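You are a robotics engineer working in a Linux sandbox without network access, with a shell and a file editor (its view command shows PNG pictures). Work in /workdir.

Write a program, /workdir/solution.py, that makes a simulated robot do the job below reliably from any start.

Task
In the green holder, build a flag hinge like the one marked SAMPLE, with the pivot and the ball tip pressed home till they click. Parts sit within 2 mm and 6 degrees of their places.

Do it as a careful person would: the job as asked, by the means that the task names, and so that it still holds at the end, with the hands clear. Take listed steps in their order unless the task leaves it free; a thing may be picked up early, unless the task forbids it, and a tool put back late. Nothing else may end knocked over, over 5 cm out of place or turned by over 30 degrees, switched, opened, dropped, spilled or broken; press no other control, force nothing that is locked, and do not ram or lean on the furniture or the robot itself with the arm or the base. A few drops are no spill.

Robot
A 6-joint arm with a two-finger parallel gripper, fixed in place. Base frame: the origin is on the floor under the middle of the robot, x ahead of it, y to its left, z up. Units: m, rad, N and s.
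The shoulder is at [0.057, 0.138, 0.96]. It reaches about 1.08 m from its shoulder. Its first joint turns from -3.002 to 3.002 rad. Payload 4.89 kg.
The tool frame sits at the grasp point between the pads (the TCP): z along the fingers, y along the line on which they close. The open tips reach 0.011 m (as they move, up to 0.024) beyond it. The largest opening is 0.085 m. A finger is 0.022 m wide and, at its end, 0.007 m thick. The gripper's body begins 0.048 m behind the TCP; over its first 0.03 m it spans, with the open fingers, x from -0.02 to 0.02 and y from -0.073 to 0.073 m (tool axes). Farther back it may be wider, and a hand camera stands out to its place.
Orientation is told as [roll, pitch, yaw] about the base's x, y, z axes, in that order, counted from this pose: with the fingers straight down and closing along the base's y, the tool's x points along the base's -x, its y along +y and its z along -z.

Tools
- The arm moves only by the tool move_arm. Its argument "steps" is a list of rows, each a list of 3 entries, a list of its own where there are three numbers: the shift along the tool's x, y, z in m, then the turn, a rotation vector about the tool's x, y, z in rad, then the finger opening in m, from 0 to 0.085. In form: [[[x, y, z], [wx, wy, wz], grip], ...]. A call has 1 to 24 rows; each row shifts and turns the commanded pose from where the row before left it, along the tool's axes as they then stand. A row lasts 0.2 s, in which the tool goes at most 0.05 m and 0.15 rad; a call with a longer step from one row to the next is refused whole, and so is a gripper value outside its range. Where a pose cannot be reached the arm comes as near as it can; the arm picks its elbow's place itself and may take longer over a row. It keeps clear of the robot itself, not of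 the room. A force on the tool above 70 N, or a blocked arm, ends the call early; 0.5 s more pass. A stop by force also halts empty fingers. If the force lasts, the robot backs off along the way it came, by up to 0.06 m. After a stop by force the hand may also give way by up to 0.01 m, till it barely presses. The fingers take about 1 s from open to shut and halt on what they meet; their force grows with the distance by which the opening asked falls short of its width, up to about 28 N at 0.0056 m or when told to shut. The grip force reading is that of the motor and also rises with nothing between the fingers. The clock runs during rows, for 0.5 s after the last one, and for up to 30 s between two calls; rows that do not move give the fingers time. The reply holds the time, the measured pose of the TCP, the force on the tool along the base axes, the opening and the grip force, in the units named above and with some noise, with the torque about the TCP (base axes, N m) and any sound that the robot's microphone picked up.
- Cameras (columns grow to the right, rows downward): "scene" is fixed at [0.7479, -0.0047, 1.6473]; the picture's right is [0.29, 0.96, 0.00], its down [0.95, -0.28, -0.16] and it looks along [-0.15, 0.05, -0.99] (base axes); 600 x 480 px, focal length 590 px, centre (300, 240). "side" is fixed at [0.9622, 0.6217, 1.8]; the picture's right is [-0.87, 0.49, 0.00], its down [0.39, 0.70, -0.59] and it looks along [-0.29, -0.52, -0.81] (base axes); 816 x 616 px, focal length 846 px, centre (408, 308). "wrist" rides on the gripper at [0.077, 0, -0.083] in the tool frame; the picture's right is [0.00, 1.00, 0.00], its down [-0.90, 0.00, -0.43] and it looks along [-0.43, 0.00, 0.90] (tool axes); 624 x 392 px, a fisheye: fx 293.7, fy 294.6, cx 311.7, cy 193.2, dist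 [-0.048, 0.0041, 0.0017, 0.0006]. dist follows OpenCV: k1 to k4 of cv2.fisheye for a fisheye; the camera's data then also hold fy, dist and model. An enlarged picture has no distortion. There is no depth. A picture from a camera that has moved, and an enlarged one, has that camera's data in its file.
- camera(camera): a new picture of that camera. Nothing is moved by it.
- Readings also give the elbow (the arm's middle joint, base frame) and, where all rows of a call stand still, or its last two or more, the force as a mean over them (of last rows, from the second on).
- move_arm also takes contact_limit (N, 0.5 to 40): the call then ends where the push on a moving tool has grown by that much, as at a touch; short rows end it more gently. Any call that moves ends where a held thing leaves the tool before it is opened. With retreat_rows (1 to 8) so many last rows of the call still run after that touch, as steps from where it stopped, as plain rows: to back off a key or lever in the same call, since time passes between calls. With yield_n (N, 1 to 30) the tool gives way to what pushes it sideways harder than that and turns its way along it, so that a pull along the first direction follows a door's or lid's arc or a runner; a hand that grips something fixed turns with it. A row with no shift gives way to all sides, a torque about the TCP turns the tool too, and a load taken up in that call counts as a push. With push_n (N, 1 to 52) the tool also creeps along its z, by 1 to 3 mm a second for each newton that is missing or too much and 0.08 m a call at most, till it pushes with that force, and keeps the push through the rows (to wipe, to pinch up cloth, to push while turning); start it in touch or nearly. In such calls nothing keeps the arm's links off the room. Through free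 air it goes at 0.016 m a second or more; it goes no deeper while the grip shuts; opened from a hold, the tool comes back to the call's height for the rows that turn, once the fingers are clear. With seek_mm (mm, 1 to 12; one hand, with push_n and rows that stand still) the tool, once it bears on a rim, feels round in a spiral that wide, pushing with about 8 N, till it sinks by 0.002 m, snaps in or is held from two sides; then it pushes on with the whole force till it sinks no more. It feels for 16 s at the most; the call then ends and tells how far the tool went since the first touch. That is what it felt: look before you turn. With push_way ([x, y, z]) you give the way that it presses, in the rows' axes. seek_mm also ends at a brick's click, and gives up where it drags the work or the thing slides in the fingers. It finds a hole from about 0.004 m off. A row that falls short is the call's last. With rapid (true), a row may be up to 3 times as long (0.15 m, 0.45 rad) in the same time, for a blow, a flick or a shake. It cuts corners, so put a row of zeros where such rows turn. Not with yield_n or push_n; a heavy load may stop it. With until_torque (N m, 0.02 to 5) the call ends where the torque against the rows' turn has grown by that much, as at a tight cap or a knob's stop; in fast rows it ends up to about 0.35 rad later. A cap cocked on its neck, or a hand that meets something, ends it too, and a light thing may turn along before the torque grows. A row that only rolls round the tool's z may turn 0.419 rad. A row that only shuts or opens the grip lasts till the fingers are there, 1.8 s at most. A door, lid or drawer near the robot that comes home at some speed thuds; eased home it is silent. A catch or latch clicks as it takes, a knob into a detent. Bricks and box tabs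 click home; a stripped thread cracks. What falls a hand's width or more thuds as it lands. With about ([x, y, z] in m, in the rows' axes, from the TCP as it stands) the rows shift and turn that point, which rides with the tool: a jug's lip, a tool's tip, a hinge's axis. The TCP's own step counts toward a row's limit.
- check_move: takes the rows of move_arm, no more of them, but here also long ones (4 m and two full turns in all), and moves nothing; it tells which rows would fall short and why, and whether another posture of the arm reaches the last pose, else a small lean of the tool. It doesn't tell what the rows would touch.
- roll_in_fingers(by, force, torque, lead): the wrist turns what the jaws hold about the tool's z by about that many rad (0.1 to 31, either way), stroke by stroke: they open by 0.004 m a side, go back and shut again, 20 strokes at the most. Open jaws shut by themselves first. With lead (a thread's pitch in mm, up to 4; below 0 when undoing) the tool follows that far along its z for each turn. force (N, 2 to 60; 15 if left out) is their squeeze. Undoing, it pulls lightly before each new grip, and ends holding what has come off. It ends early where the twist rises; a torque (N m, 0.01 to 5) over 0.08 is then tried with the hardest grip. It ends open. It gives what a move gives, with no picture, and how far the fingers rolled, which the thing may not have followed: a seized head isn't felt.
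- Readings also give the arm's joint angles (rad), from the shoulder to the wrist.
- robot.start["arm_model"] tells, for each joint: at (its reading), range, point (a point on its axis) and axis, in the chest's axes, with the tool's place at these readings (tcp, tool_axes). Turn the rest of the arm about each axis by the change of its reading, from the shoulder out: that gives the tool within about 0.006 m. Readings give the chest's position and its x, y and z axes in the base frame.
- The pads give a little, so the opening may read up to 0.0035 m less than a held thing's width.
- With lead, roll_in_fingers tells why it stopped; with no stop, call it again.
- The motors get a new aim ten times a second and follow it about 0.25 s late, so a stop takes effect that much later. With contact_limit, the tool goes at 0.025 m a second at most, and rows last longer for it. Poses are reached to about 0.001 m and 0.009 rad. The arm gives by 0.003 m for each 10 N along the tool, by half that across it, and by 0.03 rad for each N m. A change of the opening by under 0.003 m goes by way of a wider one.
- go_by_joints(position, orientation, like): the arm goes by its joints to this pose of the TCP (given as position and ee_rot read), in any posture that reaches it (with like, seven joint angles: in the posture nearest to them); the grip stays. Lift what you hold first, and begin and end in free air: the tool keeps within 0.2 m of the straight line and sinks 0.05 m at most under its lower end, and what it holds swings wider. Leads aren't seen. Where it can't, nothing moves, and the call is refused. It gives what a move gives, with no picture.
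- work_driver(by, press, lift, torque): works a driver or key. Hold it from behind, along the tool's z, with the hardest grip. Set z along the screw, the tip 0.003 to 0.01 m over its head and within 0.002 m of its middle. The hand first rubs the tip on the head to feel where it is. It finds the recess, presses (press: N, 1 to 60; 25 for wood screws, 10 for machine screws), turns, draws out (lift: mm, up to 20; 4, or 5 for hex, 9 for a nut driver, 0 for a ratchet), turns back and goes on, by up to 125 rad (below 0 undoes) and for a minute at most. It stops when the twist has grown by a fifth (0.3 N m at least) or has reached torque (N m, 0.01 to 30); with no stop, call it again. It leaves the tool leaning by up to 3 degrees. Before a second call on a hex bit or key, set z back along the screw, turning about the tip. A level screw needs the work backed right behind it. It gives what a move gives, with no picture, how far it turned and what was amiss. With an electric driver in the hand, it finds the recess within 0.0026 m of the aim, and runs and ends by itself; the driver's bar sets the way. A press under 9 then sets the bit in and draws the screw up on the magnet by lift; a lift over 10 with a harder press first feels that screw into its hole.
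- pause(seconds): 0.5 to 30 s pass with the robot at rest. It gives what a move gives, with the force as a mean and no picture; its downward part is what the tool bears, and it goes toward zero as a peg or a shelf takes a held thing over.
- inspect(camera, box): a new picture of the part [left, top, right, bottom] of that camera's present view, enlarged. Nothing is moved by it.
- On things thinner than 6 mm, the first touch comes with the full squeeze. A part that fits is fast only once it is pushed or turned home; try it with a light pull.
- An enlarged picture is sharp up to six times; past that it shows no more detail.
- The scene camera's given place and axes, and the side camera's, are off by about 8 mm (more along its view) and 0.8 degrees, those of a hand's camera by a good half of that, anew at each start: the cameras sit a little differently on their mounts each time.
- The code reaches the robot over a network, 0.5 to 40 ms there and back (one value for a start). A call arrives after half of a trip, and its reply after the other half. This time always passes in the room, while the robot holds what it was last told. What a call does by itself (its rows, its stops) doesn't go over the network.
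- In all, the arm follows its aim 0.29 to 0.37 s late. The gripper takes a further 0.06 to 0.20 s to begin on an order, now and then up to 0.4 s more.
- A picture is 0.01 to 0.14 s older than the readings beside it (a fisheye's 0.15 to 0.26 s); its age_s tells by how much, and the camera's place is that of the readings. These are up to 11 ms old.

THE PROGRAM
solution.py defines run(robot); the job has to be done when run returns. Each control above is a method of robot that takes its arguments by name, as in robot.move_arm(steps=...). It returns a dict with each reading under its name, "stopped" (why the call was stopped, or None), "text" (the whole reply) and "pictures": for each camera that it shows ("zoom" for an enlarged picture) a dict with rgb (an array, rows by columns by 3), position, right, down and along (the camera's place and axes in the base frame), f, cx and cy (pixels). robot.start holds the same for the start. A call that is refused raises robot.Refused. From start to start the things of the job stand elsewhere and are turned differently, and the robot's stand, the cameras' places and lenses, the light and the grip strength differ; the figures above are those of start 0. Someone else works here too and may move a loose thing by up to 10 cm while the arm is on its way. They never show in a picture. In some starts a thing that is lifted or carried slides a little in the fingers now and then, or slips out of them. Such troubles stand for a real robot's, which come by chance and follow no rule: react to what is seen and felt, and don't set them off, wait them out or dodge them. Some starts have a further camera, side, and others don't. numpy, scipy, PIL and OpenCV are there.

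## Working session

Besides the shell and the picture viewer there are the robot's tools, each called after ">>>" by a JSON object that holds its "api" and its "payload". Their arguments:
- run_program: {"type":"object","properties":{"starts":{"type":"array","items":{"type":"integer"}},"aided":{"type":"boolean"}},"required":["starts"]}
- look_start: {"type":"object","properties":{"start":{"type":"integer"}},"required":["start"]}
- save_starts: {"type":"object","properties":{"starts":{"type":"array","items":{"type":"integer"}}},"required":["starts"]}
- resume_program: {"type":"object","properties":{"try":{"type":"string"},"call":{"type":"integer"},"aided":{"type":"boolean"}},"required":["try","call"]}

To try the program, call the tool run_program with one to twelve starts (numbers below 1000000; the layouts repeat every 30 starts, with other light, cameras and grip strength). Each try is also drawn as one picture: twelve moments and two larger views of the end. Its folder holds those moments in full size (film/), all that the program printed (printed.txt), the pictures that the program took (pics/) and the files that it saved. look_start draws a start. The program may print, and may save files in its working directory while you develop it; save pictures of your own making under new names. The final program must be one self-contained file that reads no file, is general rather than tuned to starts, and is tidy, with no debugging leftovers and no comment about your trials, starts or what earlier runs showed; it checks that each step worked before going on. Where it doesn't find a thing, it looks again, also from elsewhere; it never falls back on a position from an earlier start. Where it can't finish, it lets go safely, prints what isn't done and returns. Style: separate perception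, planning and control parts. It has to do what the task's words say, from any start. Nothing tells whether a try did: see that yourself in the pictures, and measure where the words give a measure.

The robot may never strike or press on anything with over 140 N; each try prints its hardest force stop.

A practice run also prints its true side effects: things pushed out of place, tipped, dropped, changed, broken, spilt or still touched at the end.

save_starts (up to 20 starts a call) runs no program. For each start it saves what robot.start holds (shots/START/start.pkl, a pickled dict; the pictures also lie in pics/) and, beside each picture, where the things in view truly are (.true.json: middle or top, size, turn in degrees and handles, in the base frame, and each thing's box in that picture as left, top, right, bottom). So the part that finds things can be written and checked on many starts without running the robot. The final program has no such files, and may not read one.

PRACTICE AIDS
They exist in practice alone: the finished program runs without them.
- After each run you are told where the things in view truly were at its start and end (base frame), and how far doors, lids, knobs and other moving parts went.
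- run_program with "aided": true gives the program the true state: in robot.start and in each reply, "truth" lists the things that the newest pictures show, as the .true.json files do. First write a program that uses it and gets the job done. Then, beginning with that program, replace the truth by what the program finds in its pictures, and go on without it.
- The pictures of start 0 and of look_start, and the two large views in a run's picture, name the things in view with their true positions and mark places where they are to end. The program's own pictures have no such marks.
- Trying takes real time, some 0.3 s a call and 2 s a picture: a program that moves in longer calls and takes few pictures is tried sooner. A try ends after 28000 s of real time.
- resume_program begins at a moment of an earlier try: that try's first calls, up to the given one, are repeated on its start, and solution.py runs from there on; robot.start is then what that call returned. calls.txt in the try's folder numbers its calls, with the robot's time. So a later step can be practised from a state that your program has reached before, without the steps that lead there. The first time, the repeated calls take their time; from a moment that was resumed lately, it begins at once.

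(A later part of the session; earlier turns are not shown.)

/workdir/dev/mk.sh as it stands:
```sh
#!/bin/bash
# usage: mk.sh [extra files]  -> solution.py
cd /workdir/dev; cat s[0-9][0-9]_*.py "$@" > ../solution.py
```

```bash
cd /workdir; L=runs/049_start5909/log.txt; n=$(grep -n "held thing left" $L | head -1 | cut -d: -f1); tail -n +$((n-8)) $L | grep -vE "view [0-9]+ rss|^       [a-z]|^< |^> (take_|clear_|search|check_|line_|stand_|add_)" | cut -c1-165 | head -190
```

```text
   #174 t304.6 [12] push_n=5 p[651.5, -172.2, 802.2] F[0.11, -0.1, 0.11] w0.0319 g0.0  
   #175 t305.7 [2] push_n=5 p[650.7, -173.2, 798.5] F[0.2, -0.23, -0.12] w0.0319 g0.0  
   #176 t306.8 [2] push_n=2.5 p[650.7, -173.0, 796.5] F[-0.01, 0.25, 0.13] w0.0319 g0.1  
   #177 t307.8 [2] push_n=2.5 p[650.9, -173.2, 794.5] F[0.0, -0.11, -0.14] w0.0319 g0.0  
   #178 t309.9 [4]  p[650.8, -173.2, 794.5] F[0.04, 0.14, 0.04] w0.0202 g38.7  
   #179 t312.0 [7]  p[650.5, -172.3, 830.2] F[-0.17, -0.21, -1.67] w0.0202 g38.9  
> set_down
   #180 t315.7 [18]  p[809.5, -16.7, 949.1] F[0.43, 0.46, 0.47] w0.0002 g29.3 stopped in row 16: the held thing left the tool; the commanded pose is now the measured
!! the arm was stopped on its way: stopped in row 16: the held thing left the tool; the commanded pose is now the measured one
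Mishap: the arm was stopped on its way: stopped in row 16: the held thing left the tool; the commanded pose is now the measured one.
   #181 t317.6 [4]  p[808.9, -17.2, 948.8] F[0.1, 0.07, -0.17] w0.03 g0.0  
   #182 t320.5 [11]  p[785.2, -54.6, 919.3] F[0.0, 0.12, -0.16] w0.03 g0.1  
   #184 t324.9 [18]  p[786.5, -14.0, 918.4] F[0.11, -0.07, -0.11] w0.03 g0.1  
> review
   #186 t327.0 [6]  p[785.6, 39.1, 980.5] F[-0.32, 0.23, 0.09] w0.03 g0.0  
   #188 t331.4 [18]  p[785.4, -1.3, 978.8] F[0.07, 0.03, -0.04] w0.03 g0.0  
      find_over [51, 52] NONE long wing [810.3, -15.6, 816.3] ax [-0.395, -0.058, 0.917] yaw 94.1 q 0.17 moved [-0.1, -0.3, -1.5] 24deg
   #190 t337.5 [12]  p[695.6, 309.4, 1127.6] F[-0.24, 0.36, 0.21] w0.03 g0.0  
   #192 t339.9 [8]  p[743.1, 152.8, 1131.3] F[0.02, -0.24, -0.36] w0.03 g0.0  
   #194 t342.3 [8]  p[758.9, -14.4, 1129.8] F[0.14, -0.21, 0.18] w0.03 g0.0  
   #196 t344.7 [8]  p[738.9, -179.4, 1129.5] F[0.0, -0.48, -0.07] w0.03 g0.1  
   #198 t347.1 [8]  p[676.1, -344.0, 1129.1] F[-0.25, -0.44, 0.3] w0.03 g0.0  
> approach long wing [727.3, -61.9, 760.1] ax [0.983, -0.183, 0.022] yaw 79.3 q 0.85
      plan bench cost 2.29 snug True tool z [-0.35, 0.42, -0.84] y [0.16, 0.91, 0.39] 1.5s
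   #200 t357.3 [14]  p[808.3, -126.1, 885.4] F[0.43, -0.12, -0.7] w0.0446 g0.1  
      find_again [58]  long wing [727.2, -61.9, 760.8] ax [0.983, -0.183, -0.005] yaw 79.5 q 0.96 moved [-0.2, -0.0, 0.7] 2deg
      find_again [59]  long wing [726.8, -61.2, 758.9] ax [0.983, -0.185, 0.009] yaw 79.3 q 0.90 moved [-0.5, 0.7, -1.2] 1deg
      plan bench cost 2.67 snug True tool z [-0.36, 0.38, -0.85] y [0.17, 0.92, 0.34] 1.2s
   #203 t361.6 [6]  p[780.1, -92.4, 812.5] F[0.16, -0.03, -0.69] w0.0446 g0.0  
      find_again [59, 60]  long wing [726.8, -61.3, 759.3] ax [0.983, -0.185, 0.006] yaw 79.3 q 0.93 moved [-0.1, -0.0, 0.3] 0deg
> pick_up long wing [726.8, -61.3, 759.3] ax [0.983, -0.185, 0.006] yaw 79.3 q 0.85
   #205 t363.9 [4]  p[776.5, -88.1, 804.2] F[-0.1, 0.06, 0.03] w0.0248 g0.0  
   #206 t365.4 [4]  p[775.6, -87.7, 806.4] F[-0.39, 0.21, -0.13] w0.0248 g0.1  
   #207 t368.7 [13] push_n=5 p[765.6, -77.0, 783.7] F[-0.04, -0.1, -0.2] w0.0248 g0.1  
   #208 t369.8 [2] push_n=2.5 p[764.8, -76.5, 781.7] F[0.34, 0.09, 0.01] w0.0248 g0.1  
   #209 t370.9 [2] push_n=2.5 p[764.4, -76.3, 780.5] F[0.34, -0.34, 1.42] w0.0248 g0.1  
   #210 t371.9 [2] push_n=2.5 p[764.4, -76.3, 780.5] F[0.63, -0.29, 2.46] w0.0248 g0.0  
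   #211 t373.8 [4]  p[764.6, -76.5, 781.5] F[-0.52, -0.77, 3.79] w0.0201 g38.6  
   #212 t375.9 [7]  p[764.0, -76.0, 814.8] F[-0.13, -0.03, 0.05] w0.0 g31.7  
> let_down
   #213 t376.6 [20] push_n=3 p[763.9, -76.0, 814.7] F[0.0, 0.4, 0.7] w0.0 g31.1 stopped in row 1: the held thing left the tool; the commanded pose is now the measure
!! the arm was stopped while pushing: stopped in row 1: the held thing left the tool; the commanded pose is now the measured one
Mishap: the arm was stopped while pushing: stopped in row 1: the held thing left the tool; the commanded pose is now the measured one.
   #214 t378.7 [4]  p[764.0, -76.0, 814.7] F[0.12, 0.03, -0.12] w0.03 g0.0  
   #215 t381.2 [9]  p[764.2, -76.1, 920.4] F[-0.08, -0.08, 0.21] w0.03 g0.1  
   #216 t385.1 [16]  p[786.3, -13.3, 919.6] F[-0.06, -0.08, 0.09] w0.03 g0.0  
   #218 t389.6 [18]  p[786.4, -55.2, 920.1] F[0.06, 0.09, -0.01] w0.03 g0.1  
> review
   #220 t391.4 [5]  p[785.7, -0.6, 979.3] F[-0.29, 0.4, 0.27] w0.03 g0.0  
   #222 t395.8 [18]  p[785.3, 38.6, 978.8] F[0.12, 0.14, -0.02] w0.03 g0.1  
      find_over [63, 64] NONE long wing [811.4, -18.3, 822.3] ax [-0.375, 0.136, 0.917] yaw 90.8 q 0.18 moved [1.0, -3.1, 4.5] 23deg
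   #224 t402.1 [13]  p[723.7, 231.8, 1129.7] F[-0.23, 0.16, 0.22] w0.03 g0.1  
   #226 t404.4 [8]  p[758.5, 70.1, 1129.0] F[0.12, -0.6, -0.07] w0.03 g0.0  
   #228 t406.8 [8]  p[753.0, -98.6, 1130.5] F[-0.21, -0.51, 0.07] w0.03 g0.1  
   #230 t409.2 [8]  p[714.7, -258.6, 1129.2] F[-0.26, -0.66, 0.22] w0.03 g0.2  
   #232 t411.6 [8]  p[634.4, -415.4, 1130.3] F[-0.32, -0.44, -0.15] w0.03 g0.0  
> approach long wing [729.3, -61.3, 760.4] ax [0.977, -0.214, 0.018] yaw 77.6 q 0.87
      plan bench cost 2.67 snug True tool z [-0.23, 0.47, -0.85] y [0.18, 0.88, 0.43] 1.4s
   #234 t422.8 [15]  p[792.4, -136.3, 883.3] F[0.1, -0.23, -0.45] w0.0449 g0.2  
      find_again [70]  long wing [729.0, -60.8, 759.3] ax [0.977, -0.213, 0.002] yaw 77.7 q 0.94 moved [-0.3, 0.6, -1.1] 2deg
      find_again [70]  ball tip [741.4, 124.0, 758.9] ax [-0.0, 0.0, 1.0] yaw -127.0 q 0.83 moved [-0.4, 2.3, -1.9] 1deg
      find_again [71]  long wing [729.0, -60.5, 758.8] ax [0.977, -0.212, 0.002] yaw 77.7 q 0.94 moved [-0.3, 0.8, -1.6] 2deg
      plan bench cost 0.89 snug True tool z [-0.0, -0.0, -1.0] y [-0.26, 0.97, -0.0] 5.2s
   #237 t432.8 [15]  p[745.6, -44.4, 793.5] F[0.55, -0.04, -0.23] w0.0848 g0.1  
      find_again [71, 72]  long wing [729.0, -61.0, 759.4] ax [0.977, -0.213, 0.008] yaw 77.7 q 0.92 moved [-0.0, -0.5, 0.6] 0deg
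> pick_up long wing [729.0, -61.0, 759.4] ax [0.977, -0.213, 0.008] yaw 77.7 q 0.87
   #239 t435.2 [4]  p[745.8, -44.5, 787.8] F[0.08, -0.13, -0.28] w0.0767 g0.0  
   #240 t436.7 [4]  p[745.8, -44.3, 789.7] F[-0.11, 0.01, 0.31] w0.0767 g0.1  
   #241 t438.2 [4]  p[745.8, -45.0, 788.0] F[-0.13, -0.12, 0.03] w0.0767 g0.0  
   #242 t440.7 [9] push_n=5 p[745.6, -44.7, 770.4] F[0.02, 0.23, 0.1] w0.0773 g0.3  
   #243 t442.0 [3] push_n=2.5 p[745.6, -44.7, 769.9] F[-0.1, -0.1, 1.97] w0.0773 g0.7  
   #244 t443.3 [3] push_n=2.5 p[745.6, -44.7, 769.9] F[-0.04, -0.16, 2.41] w0.0773 g1.0  
!! the fingers met something beside the long wing
Mishap: the fingers met something beside the long wing.
   #245 t445.2 [4]  p[745.5, -44.7, 769.0] F[0.01, 0.0, 0.63] w0.0854 g0.1  
   #246 t447.9 [10]  p[746.1, -45.1, 901.0] F[-0.24, -0.34, 0.37] w0.0854 g0.1  
   #247 t450.4 [9]  p[786.1, -54.7, 918.9] F[0.32, 0.09, 0.2] w0.0854 g0.1  
   #249 t454.8 [18]  p[785.9, -14.4, 920.0] F[-0.09, -0.14, 0.06] w0.0854 g0.0  
> review
   #251 t456.6 [5]  p[785.7, 39.2, 977.7] F[-0.24, 0.29, 0.17] w0.0854 g0.1  
   #253 t461.0 [18]  p[786.3, -0.7, 980.0] F[0.0, 0.14, 0.28] w0.0854 g0.0  
      find_over [75, 76] NONE long wing [806.9, -17.5, 815.7] ax [-0.345, -0.112, 0.932] yaw 90.9 q 0.17 moved [-3.4, -2.3, -2.1] 21deg
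   #255 t467.0 [12]  p[692.9, 311.0, 1130.2] F[-0.52, 0.43, 0.3] w0.0854 g0.0  
   #257 t469.4 [8]  p[745.6, 150.3, 1128.4] F[0.33, -0.2, -0.06] w0.0854 g0.1  
   #259 t471.8 [8]  p[759.0, -12.7, 1129.9] F[0.24, -0.48, -0.02] w0.0854 g0.0  
   #261 t474.2 [8]  p[740.0, -179.3, 1131.6] F[-0.06, -0.19, 0.17] w0.0854 g0.1  
   #263 t476.6 [8]  p[678.3, -344.8, 1128.9] F[-0.15, -0.65, 0.01] w0.0854 g0.0  
> approach long wing [729.4, -61.5, 760.7] ax [0.977, -0.211, 0.014] yaw 77.8 q 0.84
      plan bench cost 2.67 snug True tool z [-0.24, 0.47, -0.85] y [0.18, 0.88, 0.43] 1.4s
   #265 t487.6 [14]  p[789.9, -133.8, 881.7] F[0.24, -0.26, -0.21] w0.0452 g0.1  
      find_again [82]  long wing [729.2, -61.1, 759.4] ax [0.977, -0.212, 0.002] yaw 77.8 q 0.93 moved [-0.2, 0.4, -1.4] 1deg
      find_again [82]  ball tip [741.6, 122.8, 759.7] ax [-0.0, 0.001, 1.0] yaw -124.5 q 0.87 moved [-0.3, 1.3, -0.9] 0deg
      find_again [83]  long wing [729.2, -61.1, 759.1] ax [0.977, -0.212, 0.002] yaw 77.8 q 0.93 moved [-0.2, 0.5, -1.6] 1deg
      plan bench cost 4.00 snug True tool z [-0.16, 0.42, -0.89] y [0.19, 0.9, 0.39] 1.0s
   #268 t491.6 [6]  p[768.8, -92.9, 812.0] F[0.1, -0.15, -0.57] w0.0452 g0.0  
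      find_again [83, 84]  long wing [729.1, -61.0, 759.5] ax [0.977, -0.212, -0.001] yaw 77.8 q 0.88 moved [-0.1, 0.0, 0.3] 0deg
> pick_up long wing [729.1, -61.0, 759.5] ax [0.977, -0.212, -0.001] yaw 77.8 q 0.84
   #270 t493.9 [4]  p[767.4, -89.2, 805.5] F[0.1, 0.01, -0.2] w0.0254 g0.0  
   #271 t495.4 [4]  p[767.6, -89.2, 807.3] F[0.03, 0.01, -0.05] w0.0254 g0.0  
   #272 t496.9 [4]  p[767.7, -89.1, 805.1] F[0.09, -0.05, 0.0] w0.0254 g0.1  
   #273 t498.4 [4]  p[767.1, -90.1, 807.9] F[-0.09, -0.11, 0.2] w0.0254 g0.1  
   #274 t499.9 [4]  p[766.6, -88.8, 805.7] F[-0.04, 0.14, -0.07] w0.0254 g0.1  
   #275 t503.0 [12] push_n=5 p[762.6, -77.7, 783.0] F[0.28, -0.01, -0.05] w0.0254 g0.0  
   #276 t504.1 [2] push_n=2.5 p[762.2, -76.8, 781.3] F[0.06, -0.1, -0.28] w0.0254 g0.1  
   #277 t505.2 [2] push_n=2.5 p[762.0, -76.2, 780.7] F[-0.13, -0.82, 1.63] w0.0254 g0.2  
   #278 t506.3 [2] push_n=2.5 p[762.0, -76.3, 780.7] F[-0.35, -0.54, 2.58] w0.0254 g0.0  
   #279 t508.2 [4]  p[762.2, -76.6, 781.3] F[-0.51, -0.12, 4.55] w0.0195 g38.4  
   #280 t510.2 [7]  p[761.8, -76.7, 814.7] F[-0.04, -0.14, -1.27] w0.0195 g38.9  
> set_down
!! no free way for the arm
Mishap: no free way for the arm.
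   #281 t513.1 [5]  p[761.2, -76.5, 834.8] F[-0.41, 0.11, -1.45] w0.0195 g38.7  
> put_aside
   #282 t515.1 [6]  p[673.7, -58.9, 813.8] F[-0.51, -0.07, -1.74] w0.0195 g39.0  
> let_down
   #283 t519.8 [20] push_n=3 p[673.7, -58.9, 794.2] F[0.06, -0.13, -1.58] w0.0195 g38.3  
   #284 t522.0 [8] push_n=3 p[673.8, -59.4, 785.8] F[0.11, -0.1, -1.64] w0.0195 g39.0  
   #285 t523.3 [3] push_n=2.5 p[673.9, -59.1, 783.7] F[0.17, 0.11, -1.59] w0.0195 g39.2  
   #286 t524.4 [2] push_n=2.5 p[673.9, -59.0, 781.9] F[0.16, -0.01, -1.87] w0.0195 g38.8  
   #287 t525.5 [2] push_n=2.5 p[674.0, -59.1, 781.4] F[-0.4, 0.13, 1.02] w0.0195 g38.7  
   #288 t526.6 [2] push_n=2.5 p[674.0, -59.1, 781.5] F[0.11, 0.17, 0.82] w0.0195 g39.1  
> release long wing [640.9, -43.5, 759.7] ax [0.977, -0.212, -0.001] yaw 77.8 q 0.84
   #289 t528.3 [4]  p[673.7, -59.2, 781.0] F[0.03, 0.71, 1.56] w0.03 g0.0  
   #290 t530.0 [5]  p[673.3, -59.0, 814.4] F[-0.23, 0.13, 0.2] w0.03 g0.1  
   #291 t531.7 [4]  p[673.3, -59.0, 814.4] F[0.13, -0.2, 0.13] w0.0399 g0.1  
   #292 t534.2 [9]  p[674.0, -58.1, 921.7] F[0.06, -0.04, 0.3] w0.0399 g0.2  
   #293 t537.9 [15]  p[785.7, -14.2, 918.3] F[0.23, -0.38, -0.1] w0.0399 g0.0  
   #295 t542.3 [18]  p[785.3, -55.3, 918.4] F[-0.1, 0.1, 0.14] w0.0399 g0.1  
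> review
   #297 t544.3 [6]  p[785.7, -0.6, 980.3] F[0.05, -0.08, 0.31] w0.0399 g0.2  
   #299 t548.7 [18]  p[786.9, 39.0, 979.8] F[0.2, -0.15, 0.35] w0.0399 g0.1  
      find_over [87, 88] NONE long wing [806.4, -19.5, 820.4] ax [-0.36, 0.005, 0.933] yaw 92.1 q 0.17 moved [-4.0, -4.2, 2.7] 21deg
   #301 t554.9 [13]  p[723.9, 232.2, 1128.9] F[-0.43, 0.33, 0.22] w0.0399 g0.0  
   #303 t557.2 [8]  p[756.8, 67.8, 1129.7] F[0.14, -0.33, -0.14] w0.0399 g0.1  
   #305 t559.6 [8]  p[754.6, -95.5, 1130.9] F[-0.11, -0.52, 0.15] w0.0399 g0.1  
   #307 t562.0 [8]  p[715.0, -259.3, 1129.9] F[0.23, -0.45, 0.25] w0.0399 g0.2  
   #309 t564.4 [8]  p[635.0, -416.1, 1128.5] F[0.16, -0.55, 0.29] w0.0399 g0.0  
> approach long wing [641.0, -43.5, 761.4] ax [0.98, -0.198, 0.005] yaw 78.5 q 0.93
      plan bench cost 2.29 snug True tool z [-0.34, 0.47, -0.81] y [0.18, 0.88, 0.43] 1.5s
   #311 t575.4 [15]  p[719.9, -121.3, 882.8] F[-0.04, -0.13, -0.17] w0.0448 g0.1  
      find_again [94]  long wing [640.8, -43.0, 759.7] ax [0.98, -0.198, 0.006] yaw 78.5 q 0.96 moved [-0.2, 0.5, -1.7] 0deg
      find_again [94]  ball tip [741.8, 122.9, 759.9] ax [-0.0, 0.001, 1.0] yaw -126.6 q 0.82 moved [0.0, 1.1, -1.1] 0deg
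      find_again [95]  long wing [640.6, -42.4, 758.4] ax [0.98, -0.2, 0.007] yaw 78.5 q 0.84 moved [-0.4, 1.1, -2.9] 1deg
      plan bench cost 3.20 snug True tool z [-0.36, 0.39, -0.85] y [0.19, 0.92, 0.34] 1.4s
   #314 t579.8 [6]  p[695.1, -73.5, 812.3] F[0.25, 0.14, -0.67] w0.0448 g0.1  
      find_again [95, 96]  long wing [640.7, -42.9, 759.3] ax [0.98, -0.198, 0.007] yaw 78.5 q 0.95 moved [0.1, -0.6, 0.9] 0deg
> pick_up long wing [640.7, -42.9, 759.3] ax [0.98, -0.198, 0.007] yaw 78.5 q 0.93
   #316 t582.0 [4]  p[689.3, -69.0, 805.0] F[0.02, 0.01, -0.06] w0.0247 g0.0  
   #317 t585.1 [12] push_n=5 p[680.0, -60.2, 784.0] F[0.0, 0.0, 0.0] w0.0247 g0.1  
   #318 t586.2 [2] push_n=2.5 p[679.2, -59.3, 782.9] F[-0.03, 0.0, -0.3] w0.0247 g0.0  
   #319 t587.3 [2] push_n=2.5 p[678.7, -58.1, 781.1] F[-0.12, -0.08, -0.16] w0.0247 g0.2  
   #320 t588.4 [2] push_n=2.5 p[678.4, -58.1, 780.6] F[0.64, -0.19, 2.47] w0.0247 g0.0  
   #321 t590.3 [4]  p[678.0, -58.2, 781.9] F[0.43, -1.29, 5.32] w0.0199 g39.2  
   #322 t592.4 [7]  p[678.5, -57.2, 813.7] F[-0.22, 0.01, -1.49] w0.0199 g38.9  
> set_down
   #323 t597.1 [20]  p[660.6, -63.5, 821.6] F[0.04, 0.15, -1.04] w0.0196 g38.6  
> measure_held
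      find_held [97]  long wing [679.5, -48.8, 781.7] ax [-0.01, 0.018, 1.0] yaw 107.9 q 0.84 moved [0.8, -0.2, -0.0] 3deg
   #325 t601.8 [18]  p[697.1, -56.4, 822.6] F[-0.43, 0.14, -1.82] w0.0196 g38.7  
> measure_held
      find_held [98]  long wing [700.7, -32.6, 782.4] ax [-0.0, -0.004, 1.0] yaw 149.8 q 0.76 moved [-0.0, 0.0, -0.3] 0deg
   #327 t603.7 [4]  p[696.4, -56.2, 794.0] F[0.42, -0.23, -1.92] w0.0196 g38.4  
> release long wing [699.9, -32.4, 749.8] ax [0.0, 0.0, 1.0] yaw 150.0 q 0.00
   #328 t605.6 [4]  p[695.8, -55.5, 794.3] F[0.22, -0.11, -0.07] w0.0299 g0.1  
   #329 t607.7 [7]  p[695.9, -55.6, 863.0] F[-0.01, 0.0, 0.14] w0.0299 g0.0  
> approach long wing [699.9, -32.4, 749.8] ax [0.0, 0.0, 1.0] yaw 150.0 q 0.00
      plan goal cost 0.00 snug False tool z [0.0, 0.0, -1.0] y [-0.5, -0.87, 0.0] 0.1s
   #330 t612.1 [18]  p[700.0, -32.1, 897.7] F[0.2, -0.21, 0.19] w0.0523 g0.1  
      find_again [99]  long wing [701.6, -34.0, 750.9] ax [-0.052, 0.028, 0.998] yaw 150.0 q 0.88 moved [1.7, -1.6, 1.1] 3deg
      find_again [100]  long wing [701.5, -34.0, 749.5] ax [-0.055, 0.03, 0.998] yaw 150.0 q 0.94 moved [1.6, -1.6, -0.2] 4deg
   #333 t614.8 [5]  p[696.3, -30.0, 831.0] F[0.36, 0.03, -0.33] w0.0523 g0.2  
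      find_again [100, 101]  long wing [701.4, -33.9, 750.3] ax [-0.054, 0.029, 0.998] yaw 150.0 q 0.84 moved [-0.1, 0.0, 0.8] 0deg
> pick_up long wing [701.4, -33.9, 750.3] ax [-0.054, 0.029, 0.998] yaw 150.0 q 0.00
   #335 t617.1 [4]  p[697.7, -31.8, 824.1] F[0.09, -0.29, -0.11] w0.0319 g0.0  
   #336 t620.2 [12] push_n=5 p[699.1, -32.9, 801.5] F[0.14, -0.06, -0.15] w0.0319 g0.1  
   #337 t621.3 [2] push_n=5 p[699.0, -33.0, 797.5] F[0.2, -0.13, 0.23] w0.0319 g0.0  
   #338 t622.4 [2] push_n=2.5 p[699.2, -32.8, 795.6] F[0.36, -0.14, -0.06] w0.0319 g0.2  
   #339 t623.5 [2] push_n=2.5 p[699.0, -33.1, 793.3] F[-0.12, 0.04, 0.25] w0.0319 g0.1  
   #340 t625.5 [4]  p[699.1, -33.2, 793.4] F[-0.04, -0.07, 0.33] w0.02 g38.7  
   #341 t627.6 [7]  p[698.4, -32.5, 829.2] F[-0.06, 0.0, -1.61] w0.02 g39.1  
> set_down
   #342 t631.6 [16]  p[811.5, -13.8, 948.6] F[0.1, -0.08, -1.65] w0.02 g39.2  
> measure_held
      find_held [102]  long wing [811.9, -12.9, 904.8] ax [-0.006, 0.01, 1.0] yaw 89.9 q 0.82 moved [-0.3, 0.6, -0.7] 1deg
   #344 t633.4 [4]  p[810.3, -15.9, 922.8] F[-0.01, 0.18, -1.65] w0.02 g38.4  
   #345 t634.9 [4]  p[809.7, -16.6, 924.3] F[-0.1, 0.1, -1.57] w0.02 g38.5  
   #346 t639.6 [20] push_n=5 p[809.8, -16.8, 886.2] F[0.0, 0.66, -1.33] w0.02 g39.2  
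   #347 t642.5 [11] push_n=5 p[810.0, -16.4, 864.7] F[0.1, 1.28, -1.05] w0.02 g38.5  
   #348 t643.6 [2] push_n=5 p[809.8, -16.6, 861.2] F[-0.37, 1.2, -1.02] w0.02 g39.0  
   #349 t644.7 [2] push_n=2.5 p[809.8, -16.1, 860.7] F[-0.03, 1.45, 0.66] w0.02 g38.9  
```

```bash
cd /workdir/dev; for f in s0*.py; do diff -U1 bak44/$f $f; done | grep -v "^@@"; sed -n 1,45p s00_head.py
```

```text
--- bak44/s01_models.py	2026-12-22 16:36:45.045456610 +0000
+++ s01_models.py	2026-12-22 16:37:02.702889090 +0000
 
-def pivot_shape():
-    shape = Shape("pivot").rod(5, 0, SHAFT).rod(3.5, SHAFT, PIVOT_LENGTH)
-    shape.turned([(0, 0), (3.8, 0), (5, 1.2), (5, SHAFT - 1), (4.3, SHAFT), (0, SHAFT)], rounded=True)
+def pivot_shape(start=0):
+    """Along z from its lower end; with a start (mm), only what is above that."""
+    shape = Shape("pivot").rod(5, start, SHAFT).rod(3.5, SHAFT, PIVOT_LENGTH)
+    foot = [(5, start)] if start else [(0, 0), (3.8, 0), (5, 1.2)]
+    shape.turned([*foot, (5, SHAFT - 1), (4.3, SHAFT), (0, SHAFT)], rounded=True)
     return shape.turned([(3.5, SHAFT), (3.5, 103.7), (2.3, PIVOT_LENGTH), (0, PIVOT_LENGTH)], rounded=True)
 PIVOT = pivot_shape()
+PIVOT_HEAD = pivot_shape(SHAFT - 12)
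 TIP = tip_shape()
--- bak44/s03_find.py	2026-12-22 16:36:45.049430034 +0000
+++ s03_find.py	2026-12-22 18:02:45.575072766 +0000
         """The likeliest poses of a part that may lie or lean in any way."""
+        return first_free(self.best_places(resting(shape) + leaning(shape)), count, others)
+
+    def best_places(self, stances):
+        """Each stance at its best place, the likeliest first."""
         found = []
-        for stance in resting(shape) + leaning(shape):
+        for stance in stances:
             scores, yaws = self.scores(stance)
             found.append(self._placed(stance, scores, yaws, *np.unravel_index(scores.argmax(), scores.shape)))
-        return first_free(sorted(found, key=lambda body: -body.quality), count, others)
+        return sorted(found, key=lambda body: -body.quality)
 
 
+def propped_pivots(views, layers, others):
+    """The likeliest poses of a pivot that leans steeply on something: its head first, then its slant."""
+    places = layers.best_places([rested(PIVOT, np.eye(3), lift * MM) for lift in range(-16, 28, 2)])
+    heads = [best_shift(views, Body(PIVOT_HEAD, place.pose), lattice([4 * MM] * 3, MM)) for place in places]
+    upright = Body(PIVOT, surest(fit(views, head, Doubt(3 * MM, 0.2)) for head in heads).pose)
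+    slanted = [best_shift(views, upright.turned(slant, SHAFT * MM * EZ), np.zeros((1, 3)), others)
+               for slant in lattice((0.24, 0.24, 0), 0.04)]
+    return sorted(slanted, key=lambda body: -body.evidence)[:3]
+
+
 def has_colour(views, body, others):
 
-def is_vague(view, body):
-    """Whether the body is the pivot, and the view does not bear out where its lower end is."""
-    return body.shape is PIVOT and pivot_support(view, body)[0] < 0.38
+def find_held(views, held):
+    """A part between the pads, in the tool frame, which may have slid or swung since last seen.
 
-
-def find_held(view, held):
-    """A part between the pads, in the tool frame, which may have slid or swung since last seen."""
-    axes, expected = view.tool[:3, :3], held.within(view.tool)
-    pads = carry(inverse(held.pose), (finger_reach(view.opening) - 6 * MM) * EZ)
+    The part rides with the camera, so all views count as taken from where the last one was.
+    """
+    last = views[-1]
+    for view in views:
+        view.tool, view.hand = last.tool, last.hand
+    axes, expected = last.tool[:3, :3], held.within(last.tool)
+    pads = carry(inverse(held.pose), (finger_reach(last.opening) - 6 * MM) * EZ)
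 
         doubt = Doubt((0.8 * MM, 0.5 * MM, 4 * MM), (0.03, swing, 0.05), axes, pads)
-        return fit([view], guess, doubt, guess=Body(held.shape, shifted(guess.pose, -slide(guess))))
+        return fit(views, guess, doubt, guess=Body(held.shape, shifted(guess.pose, -slide(guess))))
 
     def far(guess):
-        return fit([view], guess, Doubt((3 * MM, 0.5 * MM, 3 * MM), 0.07, axes, pads))
+        return fit(views, guess, Doubt((3 * MM, 0.5 * MM, 3 * MM), 0.07, axes, pads))
 
         shifts = lattice((0.024, 0, 0.024), 1.2 * MM, axes)
-        return best_fit([view], swung((0, *SWINGS)), shifts, far, count=5)
+        return best_fit(views, swung((0, *SWINGS)), shifts, far, count=5)
 
         moved = 60 * np.linalg.norm(slide(pivot)) + angle_between(pivot.pose[:3, 2], expected.pose[:3, 2])
-        return sum(pivot_support(view, pivot)) - min(moved, 0.8)
+        return np.mean([sum(pivot_support(view, pivot)) for view in views]) - min(moved, 0.8)
 
         shifts, guesses = lattice((0, MM, 0.02), MM, axes), swung(np.arange(-12, 13) * 0.02)
-        seen = max([anywhere(), *(near(best_shift([view], g, shifts), 0.01) for g in guesses)], key=merit)
+        seen = max([anywhere(), *(near(best_shift(views, g, shifts), 0.01) for g in guesses)], key=merit)
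     else:
-        seen = best_fit([view], [expected], lattice((2 * MM, MM, 8 * MM), MM, axes), near)
+        seen = best_fit(views, [expected], lattice((2 * MM, MM, 8 * MM), MM, axes), near)
         if seen.quality < 0.72:
             seen = other if other.evidence > seen.evidence + margin * seen.visible else seen
-    return seen.within(inverse(view.tool)) if seen.quality > 0.45 else None
+    return seen.within(inverse(last.tool)) if seen.quality > 0.45 else None
 
         middle = np.clip(middle, half, size - half)
-        box = [int(edge) for edge in (*(middle - half), *(middle + half))]
+        box = [round(edge) for edge in (*(middle - half), *(middle + half))]
         picture = self.arm.call("inspect", camera="wrist", box=box)["pictures"]["zoom"]
--- bak44/s04_plan.py	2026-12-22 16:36:45.049497244 +0000
+++ s04_plan.py	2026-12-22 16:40:18.333939026 +0000
 CARRY_HEIGHT = 0.055    # a part that is carried so high clears the wings wherever they stand
+HOVER = 0.032           # how far over its place a carried part is looked at
 LEANS = (0, -0.15, 0.15, -0.3, 0.3, -0.45, 0.45)    # of the hand, where it cannot be upright
 CORNER_HEIGHT = {SHORT: 41, LONG: 41, PIVOT: 68, WASHER: 2, RACE: 6, TIP: 11}
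-# How far over its place a carried part is looked at. The pivot's end has to show clear of the knuckle.
-HOVER = {shape: 0.046 if shape is PIVOT else 0.032 for shape in PARTS}
-
 # Where the finger tips take the long wing's leaf to turn it, in the wing's frame, mm.
             shut, opened = hand(tool, width + 2 * MM), hand(part.pose @ tool, grasp.opening)
-            if part.shape.distance(shut.skin()).min() > 0 and room.is_clear(opened, 0):
+            if (part.shape.distance(shut.skin()).min() > 0 and room.is_clear(opened, 0)
+                    and shut.distance(part.shape.skin).min() > 0):
                 yield grasp
     def lowering(target):
-        rise = place.entry - Body(held.shape, target).skin()[:, 2].min() + HOVER[held.shape]
+        rise = place.entry - Body(held.shape, target).skin()[:, 2].min() + HOVER
         return ease(room, letting_go(held, target, opening), opening, rise * EZ, room.height + 0.012)
 
-def plan_grasp(room, part, grasps, place, start):
-    """The cheapest grasp with which the part can be both picked up and set down at a place."""
+def plan_grasp(room, part, grasps, place, start, tried):
+    """The cheapest grasp with which the part can be both picked up and set down at a place.
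+
+    It costs more to roll the wrist far from the start, and to come close to a pose tried in vain.
+    """
+    def reluctance(tool):
+        return 0.08 * abs(roll(tool) - roll(start)) + sum(is_near(tool, old, 6 * MM, 0.12) for old in tried)
+
     def handling(grasp):
 
-    options = [(grasp.cost + 0.08 * abs(roll(tool) - roll(start)), grasp) for grasp in grasps
-               for tool in [part.pose @ grasp.tool]
+    options = [(grasp.cost + reluctance(tool), grasp) for grasp in grasps for tool in [part.pose @ grasp.tool]
                if reachable(tool) and reachable(shifted(tool, 0.05 * EZ))]
 
-def plan_handling(room, holder, part, goal, start):
+def plan_handling(room, holder, part, goal, start, tried):
     """A grasp and a place for a part: the goal if that can be, else a spot from which it can."""
     for grasps, place in options():
-        grasp = plan_grasp(room, part, grasps, place, start)
+        grasp = plan_grasp(room, part, grasps, place, start, tried)
         if grasp:
--- bak44/s06_job.py	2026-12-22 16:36:45.049567064 +0000
+++ s06_job.py	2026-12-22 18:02:45.576035777 +0000
         self.held = None        # the part in the hand, in the tool frame
-        self.taken = False      # whether the next part has been in the hand,
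+        self.taken = None       # the next part where it last was in the hand,
         self.felt = False       # and whether it was felt to go into its place
         self.first_found = []   # and the loose things on it then
-        self.searched = []      # where close looks were taken since a part was last picked up
+        self.searched = []      # where close looks were taken since a part was last picked up,
+        self.tried = []         # and the tool poses of the grasps that have failed since
 
             return None
-        guesses = [hint, *Layers(views, centre, half, earlier).poses(hint.shape, 12, others)]
+        layers = Layers(views, centre, half, earlier)
+        guesses = [hint, *layers.poses(hint.shape, 12, others)]
+        guesses += propped_pivots(views, layers, others) if hint.shape is PIVOT else []
         found = surest(borne_out(views, guesses, others, 0.35, earlier))
             found = found or self.look_closer(likely, ())
+        if self.taken and self.taken.shape is shape:    # it may have come down right under the hand
+            under = pose(None, [*self.taken.middle[:2], self.height])
+            guesses.append(Body(shape, under @ rested(shape, np.eye(3)).pose, 0.5))
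         for hint in sorted(guesses, key=self.promise, reverse=True)[:2 if shape in PARTS else 0]:
         self.built.append(seat)
-        self.taken = self.felt = False
+        self.taken, self.felt = None, False
 
             if len(self.built) == 1:
-                self.built, self.taken, self.felt = [], False, False
+                self.built, self.taken, self.felt = [], None, False
             raise Trouble("the short wing is no longer in the holder")
         def plan():
-            return *plan_handling(self.room(part), self.holder, part, goal, self.arm.aim), part.pose
+            handling = plan_handling(self.room(part), self.holder, part, goal, self.arm.aim, self.tried)
+            return *handling, part.pose
 
         tool, before = part.pose @ grasp.tool, standoff(part, grasp, higher + 0.004)
+        self.tried.append(tool)
         self.arm.move(before)
         self.arm.grip(0)
-        self.taken = True
+        self.taken = self.taken or part
         fits = grasp.rough or -4 * MM < self.arm.opening - grasp.width < 2.5 * MM
             raise Trouble(f"the fingers missed the {part.shape.name}")
-        self.loose = [body for body in self.loose if body is not part]
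+        self.loose, self.searched = [body for body in self.loose if body is not part], []
         self.held, gripped = part.within(inverse(self.arm.tool)), self.arm.opening
-        self.searched = []
         self.arm.shift(max(self.room().top(part.at) + 0.012 - part.at[2], 0.035) * EZ, 0.01)
             raise Trouble(f"the {part.shape.name} has slid in the fingers")
+        self.tried = []
 
 
-    def measure_held(self, more_looks=2):
-        """Measures the part in the fingers; higher up, if it blends in with what is behind it."""
-        body, start = self.held.within(self.arm.tool), self.arm.aim
-        view = self.eyes.look(body.middle, body.radius + 0.02)
-        seen = find_held(view, self.held)
-        if more_looks and self.arm.holds_something and (not seen or is_vague(view, seen.within(view.tool))):
-            self.arm.rise(0.012)
-            self.measure_held(more_looks - 1)
-            self.arm.move(start)
-        elif seen:
-            self.held = seen
-        else:
-            raise Trouble(f"the {body.shape.name} is not seen in the fingers")
+    def look_at_held(self):
+        body = self.held.within(self.arm.tool)
+        return self.eyes.look(body.middle, body.radius + 0.02)
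+
+    def looks_aside(self):
+        """Two views of the held part with the hand a little aside, so with other things behind it."""
+        start, room, views = self.arm.aim, self.room(), []
+        tools = [shifted(start, side * start[:3, 1]) for side in (-0.022, 0.022, -0.044, 0.044)]
+        for tool in [tool for tool in tools if room.admits(tool, self.arm.opening, 0.01, self.held)][:2]:
+            self.go(tool)
+            views.append(self.look_at_held())
+        if views:
+            self.go(start)
+        return views
+
+    def measure_held(self):
+        """Measures the part in the fingers. One view may do, but not for the pivot's dark end."""
+        seen = self.held.shape is not PIVOT and find_held([self.look_at_held()], self.held)
+        if not seen and self.arm.holds_something:
+            seen = find_held([*self.looks_aside(), self.look_at_held()], self.held)
+        if not seen:
+            raise Trouble(f"the {self.held.shape.name} is not seen in the fingers")
+        self.held = seen
 
             rise = place.entry - Body(shape, target).skin()[:, 2].min()
-            hover = shifted(target, (rise + HOVER[shape]) * EZ) @ inverse(self.held.pose)
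+            hover = shifted(target, (rise + HOVER) * EZ) @ inverse(self.held.pose)
             if (measured or attempt) and is_near(self.arm.tool, hover, 0.012, 0.12):
                 return Body(shape, target)
-            self.arm.shift((start + HOVER[shape] - 0.004 - self.arm.tool[2, 3]) * EZ, 0.01)
+            self.arm.shift((start + HOVER - 0.004 - self.arm.tool[2, 3]) * EZ, 0.01)
             self.measure_held()
         self.arm.grip(self.arm.opening + 0.01)
-        self.held = None
+        self.taken, self.held = body, None
         top = max(body.skin()[:, 2].max(), self.room().top(body.at))
         if target is not None:
-            self.go(shifted(target, HOVER[body.shape] * EZ) @ inverse(self.held.pose))
+            self.go(shifted(target, HOVER * EZ) @ inverse(self.held.pose))
         self.let_down()
         seat = self.next_seat()
-        if self.felt and seat.shape in self.missing():
+        if self.felt and seat.shape not in PRESSED and seat.shape in self.missing():
             self.count_in(seat)     # it went in, and it is nowhere else
                 self.arm.creep(-EZ, lowest(self.arm.tool, self.arm.opening) - self.height, 3)
-        self.held = None
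+        if self.held:
+            self.taken, self.held = self.held.within(self.arm.tool), None
         self.arm.grip(max(self.arm.opening + 0.01, 0.03))
"""Builds a flag hinge in the green holder.

From the bottom up the hinge is: short wing, pivot (pressed home), washer, ball race, washer,
long wing (its leaf opposite the short one) and ball tip (pressed home).

The file has five parts: geometry and part models, perception, planning, control, and the job.
Lengths are in metres; a pose is a 4 x 4 matrix in the robot's base frame.
"""
import contextlib
import functools
import itertools

import cv2
import numpy as np
from scipy import ndimage
from scipy.optimize import least_squares
from scipy.spatial.transform import Rotation

MM = 1e-3
EX, EY, EZ = np.eye(3)


class Trouble(Exception):
    """A step did not work out; the caller may look again and retry."""


class NoWay(Trouble):
    """A move could not be planned; nothing has moved."""


# ======================================================================================
# Geometry and part models
# ======================================================================================

def unit(v):
    v = np.asarray(v, float)
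    return v / np.maximum(np.linalg.norm(v, axis=-1, keepdims=True), 1e-12)


def turn(vector):
    """Rotation matrix of a rotation vector."""
    return cv2.Rodrigues(np.array(vector, float))[0]


def turn_vector(rotation):
```

```bash
cd /workdir/dev; ./mk.sh; python tidy.py; mkdir -p bak50; cp s0*.py bak50/; cp ../solution.py final_050.py
```

```text
lines 2282 long [] trailing []
unused []
attrs never read []
suspicious ['print(f"Mishap: {trouble}.")', 'print(f"The hand could not be drawn back: {trouble}.")', 'print("The hinge is built.")', 'print(f"Not done: fitting the {\', \'.join(left)}." if left else "Not done: truing up the long wing.")']
```

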